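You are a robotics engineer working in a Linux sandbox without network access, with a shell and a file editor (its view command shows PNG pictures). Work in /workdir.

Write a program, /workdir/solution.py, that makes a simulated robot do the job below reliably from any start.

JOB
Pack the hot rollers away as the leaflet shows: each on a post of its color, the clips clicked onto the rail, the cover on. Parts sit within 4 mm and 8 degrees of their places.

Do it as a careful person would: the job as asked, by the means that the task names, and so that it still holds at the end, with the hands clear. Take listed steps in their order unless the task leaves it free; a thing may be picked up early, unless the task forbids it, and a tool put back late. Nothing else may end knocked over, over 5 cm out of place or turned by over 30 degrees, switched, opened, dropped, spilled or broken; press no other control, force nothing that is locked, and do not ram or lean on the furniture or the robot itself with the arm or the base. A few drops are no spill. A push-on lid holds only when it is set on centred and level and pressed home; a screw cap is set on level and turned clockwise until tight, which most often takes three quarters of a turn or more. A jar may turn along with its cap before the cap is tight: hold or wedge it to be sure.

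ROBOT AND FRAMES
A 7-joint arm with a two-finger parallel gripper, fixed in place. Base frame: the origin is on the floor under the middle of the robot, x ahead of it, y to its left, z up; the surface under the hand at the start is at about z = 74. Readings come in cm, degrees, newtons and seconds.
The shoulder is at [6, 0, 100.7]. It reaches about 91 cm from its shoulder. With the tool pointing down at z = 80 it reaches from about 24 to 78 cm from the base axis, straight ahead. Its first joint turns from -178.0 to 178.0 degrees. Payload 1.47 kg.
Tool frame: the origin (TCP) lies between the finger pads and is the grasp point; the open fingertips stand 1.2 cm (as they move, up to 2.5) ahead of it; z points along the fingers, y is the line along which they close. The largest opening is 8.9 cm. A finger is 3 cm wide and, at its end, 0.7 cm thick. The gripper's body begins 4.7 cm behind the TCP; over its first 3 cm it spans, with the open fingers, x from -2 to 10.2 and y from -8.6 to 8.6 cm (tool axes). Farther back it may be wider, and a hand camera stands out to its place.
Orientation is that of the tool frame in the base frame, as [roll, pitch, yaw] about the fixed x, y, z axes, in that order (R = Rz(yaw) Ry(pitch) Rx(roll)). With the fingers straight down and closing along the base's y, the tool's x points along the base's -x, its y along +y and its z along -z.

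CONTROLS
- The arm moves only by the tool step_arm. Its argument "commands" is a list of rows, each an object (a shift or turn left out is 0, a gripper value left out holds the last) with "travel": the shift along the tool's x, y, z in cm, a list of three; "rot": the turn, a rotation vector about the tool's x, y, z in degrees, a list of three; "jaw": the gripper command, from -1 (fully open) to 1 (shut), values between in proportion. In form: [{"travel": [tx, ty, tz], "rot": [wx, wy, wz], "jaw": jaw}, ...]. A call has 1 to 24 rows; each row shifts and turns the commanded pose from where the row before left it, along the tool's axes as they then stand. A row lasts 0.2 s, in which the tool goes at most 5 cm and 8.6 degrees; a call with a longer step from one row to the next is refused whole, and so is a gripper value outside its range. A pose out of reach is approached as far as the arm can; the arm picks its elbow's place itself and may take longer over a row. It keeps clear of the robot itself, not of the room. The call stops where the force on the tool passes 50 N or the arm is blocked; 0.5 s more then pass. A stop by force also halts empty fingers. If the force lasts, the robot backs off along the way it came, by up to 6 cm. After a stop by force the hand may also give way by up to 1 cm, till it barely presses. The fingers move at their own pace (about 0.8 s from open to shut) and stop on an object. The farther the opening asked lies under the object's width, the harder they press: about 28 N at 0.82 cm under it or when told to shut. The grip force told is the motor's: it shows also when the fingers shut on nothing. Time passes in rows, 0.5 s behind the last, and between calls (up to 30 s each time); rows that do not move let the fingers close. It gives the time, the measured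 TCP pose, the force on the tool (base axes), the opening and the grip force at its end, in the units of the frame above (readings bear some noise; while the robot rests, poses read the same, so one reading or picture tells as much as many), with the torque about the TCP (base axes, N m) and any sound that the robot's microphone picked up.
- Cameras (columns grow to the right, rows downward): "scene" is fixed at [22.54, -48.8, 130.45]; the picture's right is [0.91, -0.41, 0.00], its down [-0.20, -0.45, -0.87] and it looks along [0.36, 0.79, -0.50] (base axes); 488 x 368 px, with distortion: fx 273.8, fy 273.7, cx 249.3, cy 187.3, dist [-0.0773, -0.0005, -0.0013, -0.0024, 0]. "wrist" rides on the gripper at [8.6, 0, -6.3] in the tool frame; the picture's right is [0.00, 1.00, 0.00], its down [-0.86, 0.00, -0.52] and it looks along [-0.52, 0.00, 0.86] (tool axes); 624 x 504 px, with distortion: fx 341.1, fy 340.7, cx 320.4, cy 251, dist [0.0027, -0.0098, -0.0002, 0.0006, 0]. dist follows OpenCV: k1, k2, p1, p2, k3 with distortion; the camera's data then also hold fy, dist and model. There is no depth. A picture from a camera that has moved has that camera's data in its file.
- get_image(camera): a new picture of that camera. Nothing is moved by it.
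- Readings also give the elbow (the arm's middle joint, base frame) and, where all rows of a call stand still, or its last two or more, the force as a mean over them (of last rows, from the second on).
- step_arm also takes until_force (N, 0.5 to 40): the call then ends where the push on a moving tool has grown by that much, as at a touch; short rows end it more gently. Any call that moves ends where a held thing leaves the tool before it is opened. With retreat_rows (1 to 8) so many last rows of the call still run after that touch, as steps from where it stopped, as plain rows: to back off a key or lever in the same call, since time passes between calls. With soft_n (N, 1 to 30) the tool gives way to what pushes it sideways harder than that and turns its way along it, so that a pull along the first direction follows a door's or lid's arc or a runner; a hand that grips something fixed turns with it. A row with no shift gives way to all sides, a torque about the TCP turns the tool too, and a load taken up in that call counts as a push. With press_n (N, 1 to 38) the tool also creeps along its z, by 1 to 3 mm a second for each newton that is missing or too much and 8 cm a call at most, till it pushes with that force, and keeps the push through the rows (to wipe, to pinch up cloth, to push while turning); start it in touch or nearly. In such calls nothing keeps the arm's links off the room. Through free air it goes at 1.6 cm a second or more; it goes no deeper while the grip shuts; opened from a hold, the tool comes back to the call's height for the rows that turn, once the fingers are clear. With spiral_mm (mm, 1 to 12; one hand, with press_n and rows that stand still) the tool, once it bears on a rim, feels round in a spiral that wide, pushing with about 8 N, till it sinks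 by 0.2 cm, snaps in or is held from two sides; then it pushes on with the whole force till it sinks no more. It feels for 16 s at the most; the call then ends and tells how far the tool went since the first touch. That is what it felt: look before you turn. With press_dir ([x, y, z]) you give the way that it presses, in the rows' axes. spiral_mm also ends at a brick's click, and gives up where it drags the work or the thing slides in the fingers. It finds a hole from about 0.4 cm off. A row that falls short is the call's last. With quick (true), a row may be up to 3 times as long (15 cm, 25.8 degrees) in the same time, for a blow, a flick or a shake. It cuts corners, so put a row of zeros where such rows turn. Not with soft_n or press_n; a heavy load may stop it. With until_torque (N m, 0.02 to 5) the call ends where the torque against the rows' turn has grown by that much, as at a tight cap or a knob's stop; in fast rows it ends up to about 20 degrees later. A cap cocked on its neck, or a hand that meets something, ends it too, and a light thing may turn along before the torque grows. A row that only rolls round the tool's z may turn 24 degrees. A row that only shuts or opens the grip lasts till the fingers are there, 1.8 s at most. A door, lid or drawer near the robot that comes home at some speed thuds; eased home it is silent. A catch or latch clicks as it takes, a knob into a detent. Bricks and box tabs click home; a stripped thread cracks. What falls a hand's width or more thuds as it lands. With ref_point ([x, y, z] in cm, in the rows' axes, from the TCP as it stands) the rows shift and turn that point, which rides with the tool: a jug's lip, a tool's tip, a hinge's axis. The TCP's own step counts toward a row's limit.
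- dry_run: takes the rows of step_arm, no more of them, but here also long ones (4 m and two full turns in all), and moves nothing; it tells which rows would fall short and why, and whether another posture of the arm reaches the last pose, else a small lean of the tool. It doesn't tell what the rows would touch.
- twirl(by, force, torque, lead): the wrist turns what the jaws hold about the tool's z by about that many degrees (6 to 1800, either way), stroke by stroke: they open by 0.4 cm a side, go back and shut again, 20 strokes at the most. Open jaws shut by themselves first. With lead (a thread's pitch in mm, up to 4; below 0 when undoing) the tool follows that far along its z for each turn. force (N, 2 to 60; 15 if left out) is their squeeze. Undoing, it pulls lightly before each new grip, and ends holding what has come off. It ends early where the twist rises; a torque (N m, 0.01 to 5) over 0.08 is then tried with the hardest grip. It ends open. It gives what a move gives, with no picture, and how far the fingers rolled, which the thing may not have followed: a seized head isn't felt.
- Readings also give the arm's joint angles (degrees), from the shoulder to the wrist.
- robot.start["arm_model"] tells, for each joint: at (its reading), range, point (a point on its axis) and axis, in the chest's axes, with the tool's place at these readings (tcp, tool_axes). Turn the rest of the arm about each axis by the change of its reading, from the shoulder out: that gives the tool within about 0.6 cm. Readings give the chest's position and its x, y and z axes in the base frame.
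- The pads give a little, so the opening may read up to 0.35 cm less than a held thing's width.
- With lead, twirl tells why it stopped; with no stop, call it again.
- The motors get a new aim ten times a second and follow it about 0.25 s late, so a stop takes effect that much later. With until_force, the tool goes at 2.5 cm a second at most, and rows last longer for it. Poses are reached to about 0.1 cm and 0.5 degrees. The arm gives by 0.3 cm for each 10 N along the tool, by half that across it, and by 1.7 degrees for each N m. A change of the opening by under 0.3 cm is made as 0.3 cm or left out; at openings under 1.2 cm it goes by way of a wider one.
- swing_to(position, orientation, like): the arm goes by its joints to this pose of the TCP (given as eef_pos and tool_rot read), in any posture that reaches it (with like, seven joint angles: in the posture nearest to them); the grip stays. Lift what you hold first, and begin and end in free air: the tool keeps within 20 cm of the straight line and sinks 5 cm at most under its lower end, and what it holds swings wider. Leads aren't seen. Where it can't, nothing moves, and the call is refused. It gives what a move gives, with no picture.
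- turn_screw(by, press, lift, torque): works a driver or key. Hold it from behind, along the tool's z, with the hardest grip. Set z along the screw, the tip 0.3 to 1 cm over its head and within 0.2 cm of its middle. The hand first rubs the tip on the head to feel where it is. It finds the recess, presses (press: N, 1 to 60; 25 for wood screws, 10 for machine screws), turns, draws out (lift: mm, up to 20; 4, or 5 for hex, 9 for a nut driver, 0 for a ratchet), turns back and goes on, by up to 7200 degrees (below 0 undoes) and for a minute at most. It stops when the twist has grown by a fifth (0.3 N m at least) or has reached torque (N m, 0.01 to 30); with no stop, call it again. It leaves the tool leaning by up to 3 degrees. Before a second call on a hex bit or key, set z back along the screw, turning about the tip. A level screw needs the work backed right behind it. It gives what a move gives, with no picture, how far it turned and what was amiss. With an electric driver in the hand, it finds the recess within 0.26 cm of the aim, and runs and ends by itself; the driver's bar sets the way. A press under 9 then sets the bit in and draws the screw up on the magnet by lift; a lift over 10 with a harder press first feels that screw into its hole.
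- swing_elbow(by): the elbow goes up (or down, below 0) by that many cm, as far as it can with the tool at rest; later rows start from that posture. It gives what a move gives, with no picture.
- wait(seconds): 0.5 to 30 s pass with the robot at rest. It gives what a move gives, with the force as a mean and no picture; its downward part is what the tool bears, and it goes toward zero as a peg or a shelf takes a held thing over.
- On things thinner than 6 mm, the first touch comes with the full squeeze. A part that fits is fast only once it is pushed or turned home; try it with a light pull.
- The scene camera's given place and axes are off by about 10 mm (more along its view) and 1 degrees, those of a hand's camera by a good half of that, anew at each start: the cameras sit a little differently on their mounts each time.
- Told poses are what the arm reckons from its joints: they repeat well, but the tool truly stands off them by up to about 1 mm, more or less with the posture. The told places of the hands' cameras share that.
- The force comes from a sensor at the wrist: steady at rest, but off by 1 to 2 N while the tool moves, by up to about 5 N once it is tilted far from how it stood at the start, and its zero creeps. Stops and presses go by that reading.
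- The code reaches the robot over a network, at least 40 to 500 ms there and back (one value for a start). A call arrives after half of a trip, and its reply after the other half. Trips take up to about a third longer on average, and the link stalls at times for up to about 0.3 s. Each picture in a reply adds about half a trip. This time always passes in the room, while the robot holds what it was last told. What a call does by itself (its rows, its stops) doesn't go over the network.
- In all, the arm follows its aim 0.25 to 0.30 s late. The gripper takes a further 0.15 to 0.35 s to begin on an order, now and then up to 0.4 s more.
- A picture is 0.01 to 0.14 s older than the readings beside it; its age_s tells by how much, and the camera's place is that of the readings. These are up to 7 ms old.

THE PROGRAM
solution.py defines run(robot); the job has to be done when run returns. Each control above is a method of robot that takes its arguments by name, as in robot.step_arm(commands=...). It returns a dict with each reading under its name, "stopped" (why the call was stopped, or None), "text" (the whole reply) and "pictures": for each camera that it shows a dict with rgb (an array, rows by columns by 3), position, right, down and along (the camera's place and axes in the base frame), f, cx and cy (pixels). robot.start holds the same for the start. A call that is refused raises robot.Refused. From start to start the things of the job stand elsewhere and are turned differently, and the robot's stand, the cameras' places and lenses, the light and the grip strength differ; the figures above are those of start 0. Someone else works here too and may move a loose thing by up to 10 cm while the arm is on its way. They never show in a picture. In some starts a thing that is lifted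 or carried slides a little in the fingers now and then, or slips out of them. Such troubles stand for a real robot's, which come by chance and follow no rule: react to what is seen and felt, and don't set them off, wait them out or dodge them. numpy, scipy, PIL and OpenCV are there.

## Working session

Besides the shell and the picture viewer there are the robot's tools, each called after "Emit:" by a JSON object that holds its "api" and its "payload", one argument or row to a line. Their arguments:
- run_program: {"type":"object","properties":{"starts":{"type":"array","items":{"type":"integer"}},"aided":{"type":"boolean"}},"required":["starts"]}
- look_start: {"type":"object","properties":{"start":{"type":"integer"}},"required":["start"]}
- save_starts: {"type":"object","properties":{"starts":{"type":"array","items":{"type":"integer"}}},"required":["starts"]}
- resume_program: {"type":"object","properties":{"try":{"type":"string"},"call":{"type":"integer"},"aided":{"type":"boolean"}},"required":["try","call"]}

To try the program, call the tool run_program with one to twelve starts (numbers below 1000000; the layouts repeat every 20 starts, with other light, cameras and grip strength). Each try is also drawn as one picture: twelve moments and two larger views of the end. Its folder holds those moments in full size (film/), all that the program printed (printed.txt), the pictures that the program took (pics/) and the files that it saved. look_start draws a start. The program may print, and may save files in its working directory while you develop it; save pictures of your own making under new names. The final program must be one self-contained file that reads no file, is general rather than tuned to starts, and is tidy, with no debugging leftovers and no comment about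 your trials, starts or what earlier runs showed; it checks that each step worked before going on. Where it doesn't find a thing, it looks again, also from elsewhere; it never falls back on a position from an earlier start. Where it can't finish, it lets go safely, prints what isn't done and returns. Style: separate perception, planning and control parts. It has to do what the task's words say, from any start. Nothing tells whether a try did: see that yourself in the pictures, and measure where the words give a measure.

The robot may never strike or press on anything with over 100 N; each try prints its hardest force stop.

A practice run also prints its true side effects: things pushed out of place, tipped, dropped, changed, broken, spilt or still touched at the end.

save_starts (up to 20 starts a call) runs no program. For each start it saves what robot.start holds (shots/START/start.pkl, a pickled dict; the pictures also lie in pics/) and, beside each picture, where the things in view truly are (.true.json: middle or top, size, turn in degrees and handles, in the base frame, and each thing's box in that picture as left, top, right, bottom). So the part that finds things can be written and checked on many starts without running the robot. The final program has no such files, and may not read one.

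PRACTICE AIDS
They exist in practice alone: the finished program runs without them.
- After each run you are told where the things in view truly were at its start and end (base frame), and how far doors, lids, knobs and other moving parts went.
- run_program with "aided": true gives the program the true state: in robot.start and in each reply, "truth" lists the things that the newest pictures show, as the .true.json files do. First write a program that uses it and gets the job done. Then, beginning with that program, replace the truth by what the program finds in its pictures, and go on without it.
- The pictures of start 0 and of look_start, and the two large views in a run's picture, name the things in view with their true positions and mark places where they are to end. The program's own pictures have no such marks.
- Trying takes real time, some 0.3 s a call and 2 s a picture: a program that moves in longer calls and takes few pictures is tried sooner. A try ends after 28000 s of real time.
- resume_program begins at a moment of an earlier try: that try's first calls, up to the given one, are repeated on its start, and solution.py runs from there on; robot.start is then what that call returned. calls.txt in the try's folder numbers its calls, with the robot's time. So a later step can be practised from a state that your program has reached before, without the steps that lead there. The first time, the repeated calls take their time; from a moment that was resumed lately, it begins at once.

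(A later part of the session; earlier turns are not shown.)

```bash
cd /workdir; ls; wc -l dev/src/*.py dev/*.py; cat dev/build.sh; ls runs
```

```text
__pycache__
dev
mont.py
pics
runs
shots
solution.py
start0
truth.txt
v
   199 dev/src/10_base.py
   259 dev/src/20_product.py
   432 dev/src/30_perception.py
    84 dev/src/41_kin.py
   270 dev/src/42_plan.py
    74 dev/src/50_control.py
   351 dev/src/60_job.py
    50 dev/ba0.py
    84 dev/dbg.py
     9 dev/e1.py
    36 dev/e2.py
    19 dev/e3.py
    32 dev/e4.py
    22 dev/e5.py
    45 dev/e6.py
    20 dev/e7.py
    18 dev/lib.py
     9 dev/m1.py
    11 dev/m2.py
    20 dev/m3.py
    25 dev/meas.py
     5 dev/only_survey.py
    40 dev/xlib.py
  2114 total
#!/bin/bash
cd /workdir; cat dev/src/*.py "$@" > solution.py; python -m py_compile solution.py; wc -l solution.py
002_start2
003_start2
004_start0
005_start2
006_start2
007_start2
008_start14
009_start0
009_start10
009_start12
009_start17
```

```bash
cd /workdir; cat dev/src/00*.py dev/src/10_base.py dev/src/20_product.py
```

```text
"""Packs a hot roller set: rollers on their posts, clips on the rail, cover on top.

Lengths are in cm, forces in newtons, angles in degrees unless a name says otherwise.
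Sections: geometry, product data, perception, planning, control, and the job itself.
"""
import copy
import itertools
from dataclasses import dataclass, field
from functools import lru_cache

import cv2
import numpy as np
from scipy import ndimage
from scipy.optimize import least_squares
from scipy.spatial import ConvexHull
from scipy.spatial.transform import Rotation


# ======================================================================================
# Geometry
# ======================================================================================

X, Y, Z = np.eye(3)


def unit(v):
    v = np.asarray(v, float)
    return v / (np.linalg.norm(v, axis=-1, keepdims=True) + 1e-12)


def turn(axis, degrees):
    """Rotation matrix about an axis."""
    return cv2.Rodrigues(unit(axis) * np.radians(degrees))[0]


def angle(a, b):
    """Angle between two directions."""
    return np.degrees(np.arccos(np.clip(unit(a) @ unit(b), -1, 1)))


def align(a, b):
    """The smallest rotation that takes direction a to direction b."""
    return turn(np.cross(a, b) + 1e-9 * np.cross(a, [0.6, 0.64, 0.48]), angle(a, b))


def axes_from(z, x):
    """Rotation matrix with the given z axis and with its x axis as near to x as can be."""
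    z = unit(z)
    x = unit(x - z * (z @ x))
    return np.column_stack([x, np.cross(z, x), z])


def heading(degrees):
    return np.array([np.cos(np.radians(degrees)), np.sin(np.radians(degrees)), 0.0])


def dome(count):
    """Directions spread evenly over the upper half of a sphere, from the top down."""
    height = 1 - np.arange(count) / count
    return np.array([np.sqrt(1 - h * h) * heading(137.508 * i) + h * Z for i, h in enumerate(height)])


def grid(*ranges):
    """All combinations of the given coordinates, as rows."""
    return np.stack(np.meshgrid(*ranges, indexing="ij"), -1).reshape(-1, len(ranges))


class Pose:
    """A rigid transform; `pose @ other` chains it, `pose(points)` applies it."""

    def __init__(self, R=np.eye(3), p=(0.0, 0.0, 0.0)):
        self.R, self.p = np.asarray(R, float), np.asarray(p, float)

    def __matmul__(self, other):
        return Pose(self.R @ other.R, self.R @ other.p + self.p)

    def __call__(self, points):
        return np.asarray(points, float) @ self.R.T + self.p

    def local(self, points):
        return (np.asarray(points, float) - self.p) @ self.R

    def inverse(self):
        return Pose(self.R.T, -self.R.T @ self.p)

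    def shifted(self, by):
        return Pose(self.R, self.p + by)

    def rotation_to(self, other):
        """Rotation vector, in this pose's own axes, that turns it into the other."""
        return Rotation.from_matrix(self.R.T @ other.R).as_rotvec(degrees=True)

    def gap_to(self, other):
        """Distance and angle to another pose."""
        return np.linalg.norm(other.p - self.p), np.linalg.norm(self.rotation_to(other))

    def toward(self, other, share):
        rotation = Rotation.from_rotvec(share * self.rotation_to(other), degrees=True)
        return Pose(self.R @ rotation.as_matrix(), self.p + share * (other.p - self.p))


def box(x, y, z):
    """Corners of a box given by its three ranges."""
    return grid(x, y, z).astype(float)


def prism(x, profile):
    """Corners of a (y, z) profile drawn out along x."""
    return np.array([[end, y, z] for end in x for y, z in profile], float)


def mirrored(*pieces):
    """The pieces together with their mirror images in y."""
    return [piece * [1, side, 1] for piece in pieces for side in (1, -1)]


def drum(radius, z, centre=(0.0, 0.0), sides=32):
    """Corners of an upright prism that stands for a cylinder."""
    ring = np.array([heading(a)[:2] for a in np.arange(sides) * 360 / sides])
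    return np.array([[*(radius * r + centre), height] for height in z for r in ring])


class Solid:
    """A union of convex pieces, with points sampled along its outer edges."""

    def __init__(self, pieces, spacing=0.25):
        self.pieces = pieces
        self.corners = np.vstack(pieces)
        self.low, self.high = self.corners.min(0), self.corners.max(0)
        hulls = [ConvexHull(piece) for piece in pieces]
        planes = [np.unique(hull.equations.round(6), axis=0) for hull in hulls]
        most = max(map(len, planes))
        self.planes = np.array([np.resize(p, (most, 4)) for p in planes])
        edges = np.array([e for hull in hulls for e in self._edges(hull, spacing)])
        point, _, one, other = edges.transpose(1, 0, 2)
        outer = np.ones(len(edges), bool)
        for a, b in ((one, other), (other, one)):
            into_face = unit(a * (a * b).sum(1, keepdims=True) - b)
            outer &= self.distance(point + 0.02 * a + 0.02 * into_face) > 0
        self.edge_point, self.edge_tangent, *self.edge_faces = edges[outer].transpose(1, 0, 2)
        self.edge_sharp = (one * other).sum(1)[outer] < 0.75

    @staticmethod
    def _edges(hull, spacing):
        for i, neighbours in enumerate(hull.neighbors):
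            for j in neighbours[neighbours > i]:
                one, other = hull.equations[i, :3], hull.equations[j, :3]
                if one @ other < 0.9999:
                    a, b = hull.points[np.intersect1d(hull.simplices[i], hull.simplices[j])]
                    count = max(1, round(np.linalg.norm(b - a) / spacing))
                    for share in (np.arange(count) + 0.5) / count:
                        yield a + share * (b - a), unit(b - a), one, other

    def _heights(self, points):
        flat = self.planes.reshape(-1, 4)
        return (points @ flat[:, :3].T + flat[:, 3]).reshape(len(points), *self.planes.shape[:2])

    def distance(self, points):
        """Signed distance of points from the surface (a lower bound beyond corners)."""
        return self._heights(points).max(2).min(1)

    def blocks(self, origin, ends):
        """Whether the solid cuts each segment from the origin to one of the ends."""
        start = self._heights(origin[None])
        rise = self._heights(ends) - start
        crossing = -start / np.where(np.abs(rise) < 1e-9, 1e-9, rise)
        enter = np.where(rise <= -1e-9, crossing, 0).max(2)
        leave = np.where(rise > -1e-9, crossing, 1).min(2)
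        return (np.maximum(enter, 0) < np.minimum(leave, 1)).any(1)

    def edges_seen(self, eye, inner):
        """Edge samples in view of the eye: their numbers, which of them are on the outline,
        and the direction across each that points away from the solid."""
        one, other = (((eye - self.edge_point) * face).sum(1) > 0 for face in self.edge_faces)
        index = np.flatnonzero((one != other) | (inner & one & other & self.edge_sharp))
        point, out = self.edge_point[index], unit(sum(self.edge_faces)[index])
        across = unit(np.cross(self.edge_tangent[index], eye - point))
        across *= np.sign((across * out).sum(1, keepdims=True) + 1e-9)
        outline = (one != other)[index] & ~self.blocks(eye, 2 * (point + 0.08 * across) - eye)
        keep = (outline | inner) & ~self.blocks(eye, point + 0.02 * out)
        return index[keep], outline[keep], across[keep]

    def filling(self, spacing):
        """Points spread through the inside."""
        points = grid(*(np.linspace(a, b, 2 * max(2, round((b - a) / spacing)) + 1)[1::2]
                        for a, b in zip(self.low, self.high)))
        return points[self.distance(points) < 0]

    def skin(self, spacing):
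        """Points spread over the surface, for clearance tests."""
        points = [self.corners]
        for piece in self.pieces:
            for a, b, c in piece[ConvexHull(piece).simplices]:
                n = int(np.ceil(np.linalg.norm([b - a, c - a, c - b], axis=1).max() / spacing * 2))
                shares = grid(range(n + 1), range(n + 1)) / n
                points.append(a + shares[shares.sum(1) <= 1.001] @ [b - a, c - a])
        points = np.vstack(points)
        points = points[self.distance(points) > -0.02]
        return points[np.unique(np.floor(points / spacing + 0.5), axis=0, return_index=True)[1]]


# ======================================================================================
# Product data: the set, the bench and the hand
# ======================================================================================
# The heater's frame has its origin on the board under the heater's middle, x along the rail
# and y toward the leaflet. The bench is described in the frame in which the heater is found.

BOARD_HEIGHT = 74.9
DECK = 3.6
RAIL_Y = -5.7
POSTS = {"purple roller": [(-1.2, 4.93), (-7.4, 4.93)],
         "teal roller": [(7.4, 4.9), (7.4, -0.5)],
         "pink roller": [(2.2, -0.66), (-2.8, -0.66), (-7.8, -0.66)]}
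POST_RADIUS = {"purple roller": 0.97, "teal roller": 0.75, "pink roller": 0.5}
DISC_RADIUS = {"purple roller": 2.065, "teal roller": 1.705, "pink roller": 1.38}

HEATER = Solid(
    [box((-11.6, 11.6), (-9.6, 9.6), (0, DECK - 0.1)),
     box((-10, 10), (RAIL_Y - 0.4, RAIL_Y + 0.4), (DECK, 5.8)),
     *mirrored(box((-11.3, 11.3), (8.98, 9.3), (DECK, 4.05))),
     *(box((x - 0.17, x + 0.17), (-9.3, 9.3), (DECK, 4.05)) for x in (-11.13, 11.13)),
     *(box((x - 0.35, x + 0.35), (RAIL_Y - 0.8, RAIL_Y + 0.8), (DECK, 4.95))
       for x in np.arange(-9.8, 10, 2.8)),
     *(drum(POST_RADIUS[name] + 0.05, (DECK, 8.4), place, 10)
       for name, places in POSTS.items() for place in places)], spacing=5)
FLOOR = Solid([box((-62, 62), (-24, 48), (-8, -0.9)), box((-38.8, 38.8), (-20, 31.5), (-0.9, 0))],
              spacing=50)
BACKDROP = Solid([prism((-21.2, 21.2), [(11.7, 0), (26.8, 26.8), (31.5, 26.8), (31.5, 0)]),
                  box((-90, -62), (-120, 70), (-70, 90)), box((-90, 90), (48, 70), (-70, 90))],
                 spacing=50)
LOW_LAYER, HIGH_LAYER = (Solid([box((-62, 62), (-24, 48), (-8, top))], spacing=50) for top in (6.2, 10.5))


@dataclass
class Grip:
    """A way to hold a part: the tool's pose in the part's frame."""
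    pose: Pose
    width: float
    cost: float
    seats: bool


@dataclass(eq=False)
class Kind:
    """A kind of part. In its own frame it stands as it does when packed."""
    name: str
    body: Solid            # the room it takes
    mark: Solid            # what the camera sees of it
    hue: tuple             # direction of its colour in (red - green, blue - green); None: dark
    attitudes: np.ndarray  # rotations among which its own is searched
    twins: list            # rotations that leave it as it is
    rests: tuple           # rotations in which it stands, and those in which it lies
    grips: list
    seats: list            # its places, in the heater's frame
    hover: float           # height over a seat from which it goes straight down
    retries: list          # shifts in the seat's frame to try when it does not go in
    clicks: bool = False
    skin: np.ndarray = field(init=False)
    sketches: tuple = field(init=False, default=None)

    def __post_init__(self):
        self.skin = self.body.skin(max(0.6, (self.body.high - self.body.low).max() / 18))


def finger_reach(opening):
    """How far the fingertips stand ahead of the tool's origin; they swing on a linkage."""
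    return np.sqrt(5.5 ** 2 - (opening / 2 - 0.9) ** 2) - 3.0


class Hand:
    """The gripper with its camera at a given opening, in the tool's frame."""

    PAD = 1.5  # half the width of a finger

    def __init__(self, opening):
        y, tip, pad = opening / 2, finger_reach(opening), self.PAD
        bulge = 5.5 + 0.35 * opening
        fingers = mirrored(box((-pad, pad), (y, y + 1.35), (tip - 3.9, tip)))
        links = mirrored(prism((-pad, pad), [(y, tip - 3.9), (y + 1.35, tip - 3.9), (bulge, -6.5),
                                             (y + 3.2, tip - 5.7), (bulge, -9.5), (y, -9.5)]))
        rest = [np.vstack([box((-2.5, 2.5), (-4, 4), [-4.7]), box((-3.8, 3.8), (-5, 5), (-9, -15))]),
                box((-5.8, -3.3), (-3.5, 3.5), (-12, -6.8)), drum(4.3, (-27, -15), sides=10),
                np.array([[x, side, z] for side in (-2.3, 2.3) for x, z in
                          [(10.4, -5.0), (11.3, -7.4), (6.8, -7.2), (3, -11), (3, -15)]])]
        self.front = Solid(fingers + links, spacing=5)
        parts = [(Solid(pieces, spacing=5).skin(spacing), margin) for pieces, spacing, margin in
                 ((fingers, 0.6, 0.1), (links, 1.0, 0.1), (rest, 1.6, 0.6))]
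        self.points = np.vstack([points for points, _ in parts])
        self.margins = np.concatenate([np.full(len(points), margin) for points, margin in parts])

    @staticmethod
    @lru_cache(maxsize=None)
    def _of_millimetres(millimetres):
        return Hand(millimetres / 10)

    @classmethod
    def at(cls, opening):
        return cls._of_millimetres(round(10 * min(max(opening, 0), 8.9)))


def grip_fan(side, width, leans, centre, depth, floors, seat_lean, cost=0.0):
    """Grips that close along `side` and lean about it by the given angles.

    The fingertips pass `depth` beyond the height `centre`, but keep their corners off the
    surfaces that the part may rest on: floors = (under its flank, under its foot).
    """
    flank = np.cross(side, Z)
    grips = []
    for lean, lying, short in itertools.product(leans, (False, True), (0.0, 0.35)):
        sin, cos = np.sin(np.radians(lean)), np.cos(np.radians(lean))
        out, up = -depth * abs(sin), max(centre - depth * cos, floors[1] + Hand.PAD * abs(sin))
        if lying:
            if floors[0] is None or not 25 < abs(lean) < 155:
                continue
            out = max(out, floors[0] + Hand.PAD * abs(cos))
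        back = sin * flank + cos * Z
        tip = out * np.sign(sin) * flank + up * Z
        pose = Pose(axes_from(-back, np.cross(back, side)),
                    tip + (finger_reach(width) + short) * back)
        grips.append(Grip(pose, width, cost + min(abs(lean), 45) / 30 + 0.2 * lying + 3 * short,
                          abs(lean) <= seat_lean))
    return grips


def both_ways(*angles):
    return sorted({sign * a for a in angles for sign in (1, -1)})


def ring(radius, count):
    return [radius * heading(a) for a in np.arange(count) * 360 / count]


def roller(name, radius, hue):
    body = Solid([drum(radius - 0.13, (-3.1, 3.1)), drum(radius, (2.8, 3.1)),
                  drum(radius, (-3.1, -2.8))], spacing=0.35)
    axes = [*dome(110), *ring(1, 36)[:18]]
    return Kind(name, body, body, hue, np.array([align(Z, axis) for axis in axes]),
                [turn(X, flip) @ turn(Z, a) for flip in (0, 180) for a in range(0, 360, 15)],
                ([np.eye(3), turn(X, 180)], [turn(Y, 90), turn(Y, -90)]),
                grip_fan(Y, 2 * radius - 0.12, both_ways(0, 15, 30, 40, 50, 60, 90), 1.7, 1.1,
                         (0.25 - radius, -2.8), seat_lean=40),
                [Pose(p=(*place, DECK + 3.1)) for place in POSTS[name]],
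                hover=7.5, retries=ring(0.4, 6))


def clip():
    jaw = [prism((-0.9, 0.9), [(0.68, -1.77), (1.02, -1.77), (1.12, -0.85), (0.6, -0.85),
                               (0.46, -1.5)]),
           prism((-0.9, 0.9), [(1.12, -0.85), (1.0, 0.03), (0.5, 0.03), (0.6, -0.85)])]
    wing = prism((-0.7, 0.7), [(0.25, 0.66), (0.68, 0.66), (1.0, 1.8), (0.75, 1.8)])
    body = Solid([box((-0.9, 0.9), (-1.0, 1.0), (0.03, 0.66)), *mirrored(*jaw, wing)], spacing=0.2)
    axes = [*dome(75), *-dome(75), *ring(1, 30)]
    attitudes = [axes_from(axis, Z + 0.01 * X) @ turn(Z, a) for axis in axes for a in range(0, 180, 18)]
    leans = both_ways(0, 10, 20, 30, 35, 45, 55, 60, 75, 90, 105, 120, 135, 150, 165, 180)
    return Kind("clip", body, body, None, np.array(attitudes), [np.eye(3), turn(Z, 180)],
                ([np.eye(3)], [turn(axis, a) for axis in (X, Y) for a in (90, -90)]),
                grip_fan(Y, 2.2, leans, 0, 0.55, (-0.7, -1.55), seat_lean=20)
                + grip_fan(X, 1.8, leans, 0, 0.55, (-0.9, -1.55), seat_lean=-1, cost=0.3),
                [Pose(p=(x, RAIL_Y, 5.8)) for x in np.linspace(-8.4, 8.4, 7)],
                hover=6.0, retries=[*ring(0.2, 2), *ring(0.4, 4)], clicks=True)


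def cover():
    """Its frame lies in the middle of the handle, the one part that is not clear."""
    half = np.array([3.4, 0.75, 1.25])
    handle = np.vstack([box(*np.outer(half - 0.3, (-1, 1))) + 0.3 * unit(d)
                        for d in grid(*[(-1, 0, 1)] * 3) if d.any()])
    shell = box((-10.8, 10.8), (-8.8, 8.8), (-8.55, -1.25))
    leans = both_ways(0, 10, 20, 30, 40, 45, 50, 55)
    return Kind("cover", Solid([shell, box(*np.outer(half, (-1, 1)))], spacing=5), Solid([handle]),
                PURPLE.hue, np.array([turn(Z, a) for a in range(0, 180, 6)]),
                [np.eye(3), turn(Z, 180)], ([np.eye(3)], []),
                grip_fan(Y, 1.5, leans, 0, 1.0, (None, -0.95), seat_lean=45)
                + grip_fan(X, 6.8, leans, 0, 1.0, (None, -0.95), seat_lean=-1, cost=1.5),
                [Pose(p=(0, 0, DECK + 8.55))], hover=8.0, retries=ring(0.35, 8))


PURPLE = roller("purple roller", 1.87, (0.42, 0.91))
TEAL = roller("teal roller", 1.52, (-1.0, -0.05))
PINK = roller("pink roller", 1.2, (0.92, 0.39))
CLIP = clip()
COVER = cover()
ROLLERS = [PURPLE, TEAL, PINK]
LEAFLET_ORDER = [*ROLLERS, CLIP, COVER]
DISCS = [(kind, Solid([drum(DISC_RADIUS[kind.name], (DECK - 0.01, DECK), place)
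                       for place in POSTS[kind.name]], spacing=0.35)) for kind in ROLLERS]
DISC_CENTRES = np.array([(*place, DECK) for kind in ROLLERS for place in POSTS[kind.name]])


@dataclass(eq=False)
class Thing:
    kind: Kind
    pose: Pose
    setbacks: int = 0


class Scene:
    """What is known of the bench: where the heater is, what is loose and what is packed."""

    def __init__(self, heater):
        self.bench = self.heater = heater
        self.loose = []
        self.packed = {}  # (kind, seat number) -> pose in the heater's frame
        self.surveyed = False

    def free_seats(self, kind):
        return [number for number in range(len(kind.seats)) if (kind, number) not in self.packed]

    def parts(self, without=None):
        """The kind and the pose of each part, packed or loose."""
        return [*((kind, self.heater @ pose) for (kind, _), pose in self.packed.items()),
                *((thing.kind, thing.pose) for thing in self.loose if thing is not without)]

    def solids(self, without=None):
        """Every obstacle, with its pose; the floor comes first."""
        return [(FLOOR, self.bench), (BACKDROP, self.bench), (HEATER, self.heater),
                *((kind.body, pose) for kind, pose in self.parts(without))]

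    def could_rest(self, kind, pose):
        """Whether a part at this pose has something under it and cuts into nothing."""
        floor, backdrop, *others = self.solids()
        points = pose(kind.skin)
        return (distance_to([floor, backdrop, *others], points).min() > -0.45
                and distance_to([floor, *others], points).min() < 0.6)

    def airspace(self):
        """The obstacles, and the layer over the table in which unseen things may stand."""
        return [*self.solids(), (LOW_LAYER if self.surveyed else HIGH_LAYER, self.bench)]

    def screens(self, without=None):
        """Everything that may hide a part from the camera, with its pose."""
        return [(BACKDROP, self.bench), (HEATER, self.heater),
                *((kind.mark, pose) for kind, pose in self.parts(without))]


def distance_to(solids, points, limit=4.0):
    """Distance of each point from the nearest of the solids, up to the limit."""
    distance = np.full(len(points), limit)
    for solid, pose in solids:
        low, high = (bound(pose(box(*zip(solid.low, solid.high))), axis=0) for bound in (np.min, np.max))
        near = np.flatnonzero(points[:, 2] < high[2] + limit)
        near = near[((points[near] > low - limit) & (points[near] < high + limit)).all(1)]
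        if len(near):
            distance[near] = np.minimum(distance[near], solid.distance(pose.local(points[near])))
    return distance


def hidden_by(solids, eye, points):
    """Whether one of the solids stands between the eye and each point."""
    hidden = np.zeros(len(points), bool)
    rays = unit(points - eye)
    for solid, pose in solids:
        middle = pose((solid.low + solid.high) / 2) - eye
        miss = np.linalg.norm(np.cross(rays, middle), axis=1)
        near = np.flatnonzero(~hidden & (miss < np.linalg.norm(solid.high - solid.low) / 2))
        if len(near):
            hidden[near] = solid.blocks(pose.local(eye), pose.local(points[near]))
    return hiddencat: 'dev/src/00*.py': No such file or directory
```

```bash
cd /workdir; cat dev/src/30_perception.py
```

```text
# ======================================================================================
# Perception
# ======================================================================================

class Picture:
    """A white-balanced picture with its camera, and the hand if that is in front of it."""

    def __init__(self, shot, mount=Pose(), hand=()):
        u, _, v = np.linalg.svd(np.column_stack([shot["right"], shot["down"], shot["along"]]))
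        self.told = Pose(u @ v, shot["position"])
        self.camera = self.told @ mount
        self.hand = list(hand)
        self.focal = np.array([shot["f"], shot.get("fy", shot["f"])])
        self.middle = np.array([shot["cx"], shot["cy"]])
        self.lens = shot.get("dist", [0.0] * 5)
        rgb = np.asarray(shot["rgb"], np.float32)
        self.size = np.array(rgb.shape[1::-1])
        pixels = rgb[::4, ::4].reshape(-1, 3)
        pixels = pixels[pixels.max(1) < 252]
        palest = pixels[pixels.min(1) >= np.percentile(pixels.min(1), 75)]
        self.rgb = rgb / np.median(palest, axis=0)
        self._shades, self._shares = {}, {}

    def project(self, points, camera=None):
        """Pixel positions of points; those beside or behind the camera fall far outside."""
        x, y, z = np.moveaxis((camera or self.camera).local(points), -1, 0)
        ahead = z > 0.6 * np.hypot(x, y)
        x, y = (np.where(ahead, c / np.where(ahead, z, 1), 1.5) for c in (x, y))
        k1, k2, p1, p2, k3 = self.lens
        r = x * x + y * y
        gain = 1 + r * (k1 + r * (k2 + r * k3))
        return self.middle + self.focal * np.stack(
            [x * gain + 2 * p1 * x * y + p2 * (r + 2 * x * x),
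             y * gain + p1 * (r + 2 * y * y) + 2 * p2 * x * y], -1)

    def frames(self, pixels, border=2):
        return ((pixels > border) & (pixels < self.size - 1 - border)).all(-1)

    def shows(self, points, screens=()):
        """Whether each point is in the frame with nothing in front of it."""
        shown = self.frames(self.project(points))
        shown[shown] = ~hidden_by([*self.hand, *screens], self.camera.p, points[shown])
        return shown

    def shade(self, hue):
        """An image, linear in the colours, that rises toward the hue (or toward the dark)."""
        if hue not in self._shades:
            weights = [-1 / 3] * 3 if hue is None else [hue[0], -hue[0] - hue[1], hue[1]]
            self._shades[hue] = cv2.GaussianBlur(self.rgb @ np.float32(weights), (0, 0), 0.7)
        return self._shades[hue]

    def share(self, hue):
        """How surely each pixel has the hue (or is dark and grey), from 0 to 1."""
        if hue not in self._shares:
            red, green, blue = cv2.split(cv2.GaussianBlur(self.rgb, (0, 0), 1.0))
            light = np.maximum(np.maximum(red, green), blue)
            a, b = (red - green) / (light + 0.1), (blue - green) / (light + 0.1)
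            if hue is None:
                around = cv2.morphologyEx(cv2.blur(light, (9, 9)), cv2.MORPH_CLOSE, np.ones((75, 75)))
                share = np.minimum((0.8 - light / (around + 0.02)) / 0.22, (0.27 - np.hypot(a, b)) / 0.08)
            else:
                share = (a * hue[0] + b * hue[1] - 1.5 * np.abs(a * hue[1] - b * hue[0]) - 0.05) / 0.1
            self._shares[hue] = np.clip(share, 0, 1)
        return self._shares[hue]

    def edge_scale(self, hue, pixels):
        """The step in shade, over two pixels, that counts as a clear edge at these places."""
        if hue is None:
            return 0.015 - 0.16 * sample(self.shade(None), pixels)
        return np.full(pixels.shape[:-1], 0.06)


def sample(image, pixels):
    return ndimage.map_coordinates(image, [pixels[..., 1], pixels[..., 0]], order=1, mode="nearest")


def match_edges(picture, hue, solid, pose, screens, reach):
    """Looks across each visible edge of the solid, up to `reach` pixels, for its trace.

    Gives the edge points, the pixels per cm by which a shift of each moves it across its edge,
    the pixels by which it should move, and how clear the trace is (0 to 1).
    """
    camera = picture.camera
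    index, outline, across = solid.edges_seen(pose.local(camera.p), inner=hue is None)
    points = pose(solid.edge_point[index])
    shown = picture.shows(points + 0.15 * unit(camera.p - points), screens)
    points, outline, across = points[shown], outline[shown, None], across[shown] @ pose.R.T
    pixels = picture.project(points)
    slopes = np.stack([picture.project(points + 0.01 * axis) - pixels for axis in (X, Y, Z)], -1) / 0.01
    along = unit((slopes @ (solid.edge_tangent[index[shown]] @ pose.R.T)[:, :, None])[:, :, 0])
    normal = along[:, ::-1] * [1, -1]
    pull = (normal[:, :, None] * slopes).sum(1)
    outward = np.sign((pull * across).sum(1, keepdims=True))
    normal, pull = normal * outward, pull * outward

    offsets = np.arange(-reach - 1, reach + 1.1, 0.5)
    line = pixels[:, None] + offsets[:, None] * normal[:, None]
    shade = picture.shade(hue)
    profile = sample(shade, line)
    step, line, offsets = profile[:, :-4] - profile[:, 4:], line[:, 2:-2], offsets[2:-2]
    if hue is None:
        step = np.where(outline, np.maximum(step, -0.4 * step), np.abs(step))
    step = step - 0.5 * np.abs(sample(shade, line + along[:, None]) - sample(shade, line - along[:, None]))
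    clear = step / picture.edge_scale(hue, line)
    best = (np.minimum(clear, 1 + 0.2 * clear) * np.exp(-0.4 * (offsets / reach) ** 2)).argmax(1)[:, None]
    peak = np.take_along_axis(step, best, 1)
    weight = np.clip(step - 0.6 * peak, 0, None) * (np.abs(offsets - offsets[best]) < 1.6) + 1e-12
    strength = np.clip(np.take_along_axis(clear, best, 1)[:, 0], 0, 1)
    return points, pull, weight @ offsets / weight.sum(1), strength


@dataclass
class Fit:
    pose: Pose
    score: float  # share of the visible edges that have a trace where they should
    count: int    # visible edge samples


def fit_edges(marks, pose, pictures, screens, spread, axes=np.eye(3), reaches=(5, 3, 2, 2)):
    """Moves a pose till the edges of its marks, (hue, solid) pairs, lie on their traces.

    `spread` is how far the given pose may be off, along and about each of the axes.
    """
    def matches(reach):
        found = [match_edges(picture, hue, solid, pose, screens, reach)
                 for picture in pictures for hue, solid in marks]
        return (np.concatenate(column) for column in zip(*found))

    stiffness = np.diag((1.5 / np.array([*spread[:3], *np.radians(spread[3:])])) ** 2)
    moved = np.zeros(6)
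    for reach in reaches:
        points, pull, offset, strength = matches(reach)
        J = np.hstack([pull @ axes, np.cross(points - pose.p, pull) @ axes])
        step = np.zeros(6)
        for scale in (reach, 0.5 * reach, 0.3 * reach):
            weighted = J.T * strength / (1 + ((offset - J @ step) / scale) ** 2)
            step = np.linalg.solve(weighted @ J + stiffness, weighted @ offset - stiffness @ moved)
        moved += step
        pose = Pose(cv2.Rodrigues(axes @ step[3:])[0] @ pose.R, pose.p + axes @ step[:3])
    _, _, offset, strength = matches(2)
    return Fit(pose, (strength / (1 + (offset / 1.3) ** 4)).sum() / max(len(offset), 1), len(offset))


# ---- the heater and the camera's mount ----

DISC_MARKS = [(kind.hue, discs) for kind, discs in DISCS]


def spot_heater(picture):
    """The heater's rough pose from the pattern of its coloured discs, with a score up to 1."""
    cell, pad = 0.4, 32
    xs, ys = np.arange(-45, 95, cell), np.arange(-85, 95, cell)
    pixels = picture.project(grid(xs, ys, [BOARD_HEIGHT + DECK])).reshape(len(xs), len(ys), 2)
    framed = picture.frames(pixels)

    def plan(image, blur):
        return np.pad(cv2.GaussianBlur(sample(image, pixels) * framed, (0, 0), blur), pad)

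    plans = {kind: np.minimum(plan(picture.share(kind.hue), 2.0) / 0.5, 1) for kind in ROLLERS}
    coloured = plan(np.max([picture.share(kind.hue) for kind in ROLLERS], axis=0), 1.5)
    blanks = [(3, 4.9), (4.6, 2), (0, -3.6), (-5.3, -3.6), (5, -3.6), (-10.3, 1.6), (10.6, 2.2), (3, 8)]
    probes = [(plans[kind], place) for kind in ROLLERS for place in POSTS[kind.name]]
    probes += [(-0.5 * coloured, place) for place in blanks]
    best = (-np.inf, None)
    for yaw in range(0, 360, 5):
        total = 0
        for image, place in probes:
            i, j = pad + np.round(turn(Z, yaw)[:2, :2] @ place / cell).astype(int)
            total = total + image[i:i + len(xs), j:j + len(ys)]
        i, j = np.unravel_index(total.argmax(), total.shape)
        if total[i, j] / 7 > best[0]:
            best = (total[i, j] / 7, Pose(turn(Z, yaw), (xs[i], ys[j], BOARD_HEIGHT)))
    return best


def fit_heater(scene, pictures, start=None, reaches=(6, 3, 2)):
    """The heater's place on the board, from the edges of its discs."""
    start = start or scene.heater
    shift = start @ scene.heater.inverse()
    screens = [(HEATER, start), *((kind.mark, shift @ scene.heater @ pose)
                                  for (kind, _), pose in scene.packed.items())]
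    return fit_edges(DISC_MARKS, start, pictures, screens, (0.5, 0.5, 0.03, 0.01, 0.01, 2), reaches=reaches)


def heater_found(fit):
    return fit.count >= 40 and fit.score > 0.6


def calibrate(pictures):
    """The hand camera's true place on its mount, and the heater's pose, from several views."""
    views = []
    for picture in pictures:
        pose = spot_heater(picture)[1]
        fit = fit_edges(DISC_MARKS, pose, [picture], [(HEATER, pose)], (1, 1, 1, 2, 2, 4),
                        reaches=(10, 6, 4))
        fit = fit_edges(DISC_MARKS, fit.pose, [picture], [(HEATER, fit.pose)], (1, 1, 1, 2, 2, 4))
        if fit.score > 0.7 and fit.count > 100:
            views.append((picture, fit.pose))
    if len(views) < 4:
        return None
    first = views[0][1]

    def unpack(x):
        return (Pose(cv2.Rodrigues(np.radians(x[3:6]))[0], x[:3]),
                Pose(turn(Z, x[9]) @ axes_from(Z, first.R[:, 0]), first.p + x[6:9]))

    def misfit(x):
        mount, heater = unpack(x)
        return np.concatenate([0.1 * x[:6], *(
            (picture.project(heater(DISC_CENTRES), picture.told @ mount)
             - picture.project(pose(DISC_CENTRES))).ravel() for picture, pose in views)])

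    solution = least_squares(misfit, np.zeros(10), loss="soft_l1", f_scale=0.5)
    return unpack(solution.x) if np.percentile(np.abs(solution.fun), 80) < 1.0 else None


# ---- parts ----

SKETCH_VIEWS = np.vstack([dome(200), -dome(200)])
BINS = 16


def sketches_of(kind, count=56):
    """For each direction of view: points of the visible edges, their normals and outline flags."""
    if kind.sketches is None:
        rows = []
        for direction in SKETCH_VIEWS:
            index, outline, across = kind.mark.edges_seen(25 * direction, inner=kind.hue is None)
            pick = np.linspace(0, len(index) - 1, count).astype(int)
            rows.append((kind.mark.edge_point[index[pick]], across[pick], outline[pick]))
        kind.sketches = tuple(map(np.array, zip(*rows)))
    return kind.sketches


def sketch_scores(kind, centre, shifts, picture):
    """How well each attitude of the kind, at each shift from the centre, fits the picture."""
    per_cm, half = 8.0, 48
    ray = centre - picture.camera.p
    plane = axes_from(ray, picture.camera.R[:, 0])
    ticks = (np.arange(2 * half) - half) / per_cm
    pixels = picture.project(centre + grid(ticks, ticks) @ plane[:, :2].T).reshape(2 * half, -1, 2)
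    zoom = picture.focal[0] / np.linalg.norm(ray) / per_cm
    shade = sample(cv2.GaussianBlur(picture.shade(kind.hue), (0, 0), 0.3 * zoom), pixels)
    slope = 2 * np.array(np.gradient(shade)) / picture.edge_scale(kind.hue, pixels)
    maps = []
    for x, y, _ in ring(1, BINS):
        response = x * slope[0] + y * slope[1] - np.abs(x * slope[1] - y * slope[0])
        maps.append(cv2.blur(cv2.dilate(np.float32(np.clip(response / 1.3, 0, 1)), np.ones((2, 2))), (2, 2),
                             anchor=(0, 0)))
    maps = np.array(maps)
    reverse = np.roll(maps, BINS // 2, axis=0)
    maps = np.concatenate([0.7 * np.maximum(maps, reverse),
                           np.maximum(maps, 0.4 * reverse * (kind.hue is None))])

    view = ((-unit(ray) @ kind.attitudes) @ SKETCH_VIEWS.T).argmax(1)
    points, normals, outline = (part[view] for part in sketches_of(kind))
    to_plane = kind.attitudes.transpose(0, 2, 1) @ plane
    points, normals = points @ to_plane, normals @ to_plane
    cells = half + per_cm * points[..., :2] / (1 + points[..., 2:] / np.linalg.norm(ray))
    layer = np.round(np.arctan2(normals[..., 1], normals[..., 0]) / (2 * np.pi) * BINS) % BINS + BINS * outline
    flat = ((layer * 2 * half + np.round(cells[..., 0])) * 2 * half + np.round(cells[..., 1])).astype(np.int32)
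    moves, back = np.unique(np.round(per_cm * shifts @ plane[:, :2]) @ [2 * half, 1], return_inverse=True)
    scores = [np.take(maps, flat + int(move), mode="clip").mean(1) for move in moves]
    return np.array(scores)[back]


def good_views(kind, pose, pictures, screens, most=4):
    """The nearest pictures that show most of a part."""
    points = pose(kind.mark.filling(0.9)) + 0.2 * Z
    shown = [(picture.shows(points, screens).mean(), picture) for picture in pictures]
    ranked = sorted((np.linalg.norm(picture.camera.p - pose.p) / share, i)
                    for i, (share, picture) in enumerate(shown) if share > 0.55)
    return [pictures[i] for _, i in ranked[:most]]


def fit_part(kind, pose, pictures, screens, reaches=(5, 3, 2, 2)):
    lean = 0.5 if kind is COVER else 15
    return fit_edges([(kind.hue, kind.mark)], pose, pictures, screens, (1, 1, 1, lean, lean, 15),
                     reaches=reaches)


def squared(kind, pose):
    """Of the poses that a round part has at once, the one with its x axis steepest."""
    if kind not in ROLLERS:
        return pose
    axis = pose.R[:, 2] * (1 if pose.R[2, 2] >= 0 else -1)
    return Pose(axes_from(axis, X if axis[2] > 0.99 else Z), pose.p)


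def locate(kind, rough, pictures, screens):
    """Searches near a rough pose, over all attitudes, for a part of the kind."""
    pictures = good_views(kind, rough, pictures, screens)
    if len(pictures) < 2:
        return None
    ticks = np.linspace(-0.9, 0.9, 9)
    shifts = grid(ticks, ticks, ticks)
    shifts = shifts[np.linalg.norm(shifts, axis=1) < 1]
    scores = sum(sketch_scores(kind, rough.p, shifts, picture) for picture in pictures)
    fits, tried = [], []
    for number in np.argsort(-scores.max(0))[:60]:
        pose = Pose(kind.attitudes[number], rough.p + shifts[scores[:, number].argmax()])
        if all(attitude_gap(kind, pose, other) > 25 for other in tried):
            tried.append(pose)
            fits.append(fit_part(kind, pose, pictures, screens, reaches=(4, 3, 2)))
        if len(fits) == (6 if kind is CLIP else 2):
            break
    fit = fit_part(kind, max(fits, key=lambda fit: fit.score).pose, pictures, screens, reaches=(3, 2, 2))
    fit.pose = squared(kind, fit.pose)
    return fit


def attitude_gap(kind, one, other):
    """The angle between two poses of a part, leaving out turns that do not change it."""
    if kind in ROLLERS:
        between = angle(one.R[:, 2], other.R[:, 2])
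        return min(between, 180 - between)
    return min(one.gap_to(other @ Pose(twin))[1] for twin in kind.twins)


def convincing(kind, fit):
    return fit is not None and fit.count >= 25 and fit.score > 0.52


def track(scene, thing, pictures):
    """Corrects the pose of a known thing. False if the pictures show that it has gone."""
    screens = scene.screens(without=thing)
    pictures = good_views(thing.kind, thing.pose, pictures, screens)
    if len(pictures) < 2:
        return True
    fit = fit_part(thing.kind, thing.pose, pictures, screens)
    if convincing(thing.kind, fit):
        thing.pose = squared(thing.kind, fit.pose)
    return convincing(thing.kind, fit)


class Volume:
    """A block of cells over the bench, and the colours that pictures show at each of them."""

    CELL = 0.5
    PAD = 9

    def __init__(self, scene, pictures, low, high):
        self.scene, self.pictures = scene, pictures
        ticks = [np.arange(a, b, self.CELL) for a, b in zip((*low, -0.65), (*high, 14))]
        self.shape = tuple(map(len, ticks))
        self.points = scene.bench(grid(*ticks))
        self.votes = {kind.hue: np.zeros(len(self.points), np.float32) for kind in LEAFLET_ORDER}
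        for picture in pictures:
            pixels = picture.project(self.points)
            framed = np.flatnonzero(picture.frames(pixels))
            column, row = np.round(pixels[framed]).astype(int).T
            for hue, total in self.votes.items():
                total[framed] += picture.share(hue)[row, column]

    def add_parts(self, kind):
        """Adds to the scene the parts of a kind that account for the cells of its colour."""
        scene = self.scene
        cells = np.flatnonzero(self.votes[kind.hue] > 1.2)
        cells = cells[distance_to([(FLOOR, scene.bench), *scene.screens()], self.points[cells], 0.5) > 0.15]
        points = self.points[cells]
        shares = np.array([sample(picture.share(kind.hue), picture.project(points)) for picture in self.pictures])
        telling = np.array([picture.shows(points, scene.screens()) for picture in self.pictures])
        known = [(other.mark, pose) for other, pose in scene.parts() if other.hue == kind.hue]
        misses = []
        while len(misses) < 6:
            for row, picture in zip(telling, self.pictures):
                row[row] = ~hidden_by(known, picture.camera.p, 3 * points[row] - 2 * picture.camera.p)
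            filled = ((shares * telling).sum(0) / np.maximum(telling.sum(0) + 0.2, 2.3)) ** 2
            rough = self._fullest(kind, cells, filled, misses)
            if rough is None:
                return
            fit = locate(kind, rough, self.pictures, scene.screens())
            if convincing(kind, fit) and scene.could_rest(kind, fit.pose):
                scene.loose.append(Thing(kind, fit.pose))
                known = [(kind.mark, fit.pose)]
            else:
                misses.append(rough.p)
                known = []

    def _fullest(self, kind, cells, filled, misses):
        """The pose in which a part would take in the most colour, away from earlier misses."""
        allowed = filled > 0.2
        for miss in misses:
            allowed &= np.linalg.norm(self.points[cells] - miss, axis=1) > 2
        if kind is COVER:
            allowed &= self.points[cells, 2] > self.scene.bench.p[2] + 7.5
        if not allowed.any():
            return None
        padded = np.array(self.shape) + 2 * self.PAD
        strides = np.array([padded[1] * padded[2], padded[2], 1])
        places = (np.transpose(np.unravel_index(cells, self.shape)) + self.PAD) @ strides
        volume = np.zeros(padded.prod(), np.float32)
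        volume[places] = filled
        attitudes = np.array([np.eye(3), *kind.attitudes[::-(len(kind.attitudes) // 40 + 1)]])
        inside = kind.mark.filling(0.8) @ (self.scene.bench.R.T @ attitudes).transpose(0, 2, 1)
        fullness = np.array([volume[places[allowed, None] + offsets].mean(1)
                             for offsets in np.round(inside / self.CELL).astype(int) @ strides])
        if kind in ROLLERS:
            fullness[0] *= 1.1  # most of them stand
        attitude, cell = np.unravel_index(fullness.argmax(), fullness.shape)
        if fullness.max() > (0.22 if kind is CLIP else 0.3):
            return Pose(attitudes[attitude], self.points[cells[allowed][cell]])


def scan(scene, pictures, low, high):
    """Brings the loose things in a rectangle of the bench up to date with the pictures."""
    for thing in list(scene.loose):
        place = scene.bench.local(thing.pose.p)[:2]
        if (place > low).all() and (place < high).all() and not track(scene, thing, pictures):
            scene.loose.remove(thing)
    volume = Volume(scene, pictures, low, high)
    for kind in (COVER, *ROLLERS, CLIP):
        if scene.free_seats(kind):
            volume.add_parts(kind)


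def fit_held(kind, hold, tool, picture):
    """Where a part sits in the hand: the pads leave it free only to slide and turn between them."""
    def attempt(start):
        return fit_edges([(kind.hue, kind.mark)], tool @ start, [picture], [],
                         (0.3, 0.06, 0.3, 1.5, 8, 1.5), axes=tool.R, reaches=(8, 5, 3, 2, 2))

    fit = attempt(hold)
    if fit.score < 0.6:
        starts = [Pose(turn(Y, lean), (x, 0, z)) @ hold
                  for x, z, lean in grid((-0.4, 0, 0.4), (-0.4, 0, 0.5, 1.0), (-12, 0, 12))]
        fit = max([fit, *map(attempt, starts)],
                  key=lambda fit: fit.score - 0.05 * np.linalg.norm(tool.local(fit.pose.p) - hold.p))
    fit.pose = tool.inverse() @ fit.pose
    return fit
```

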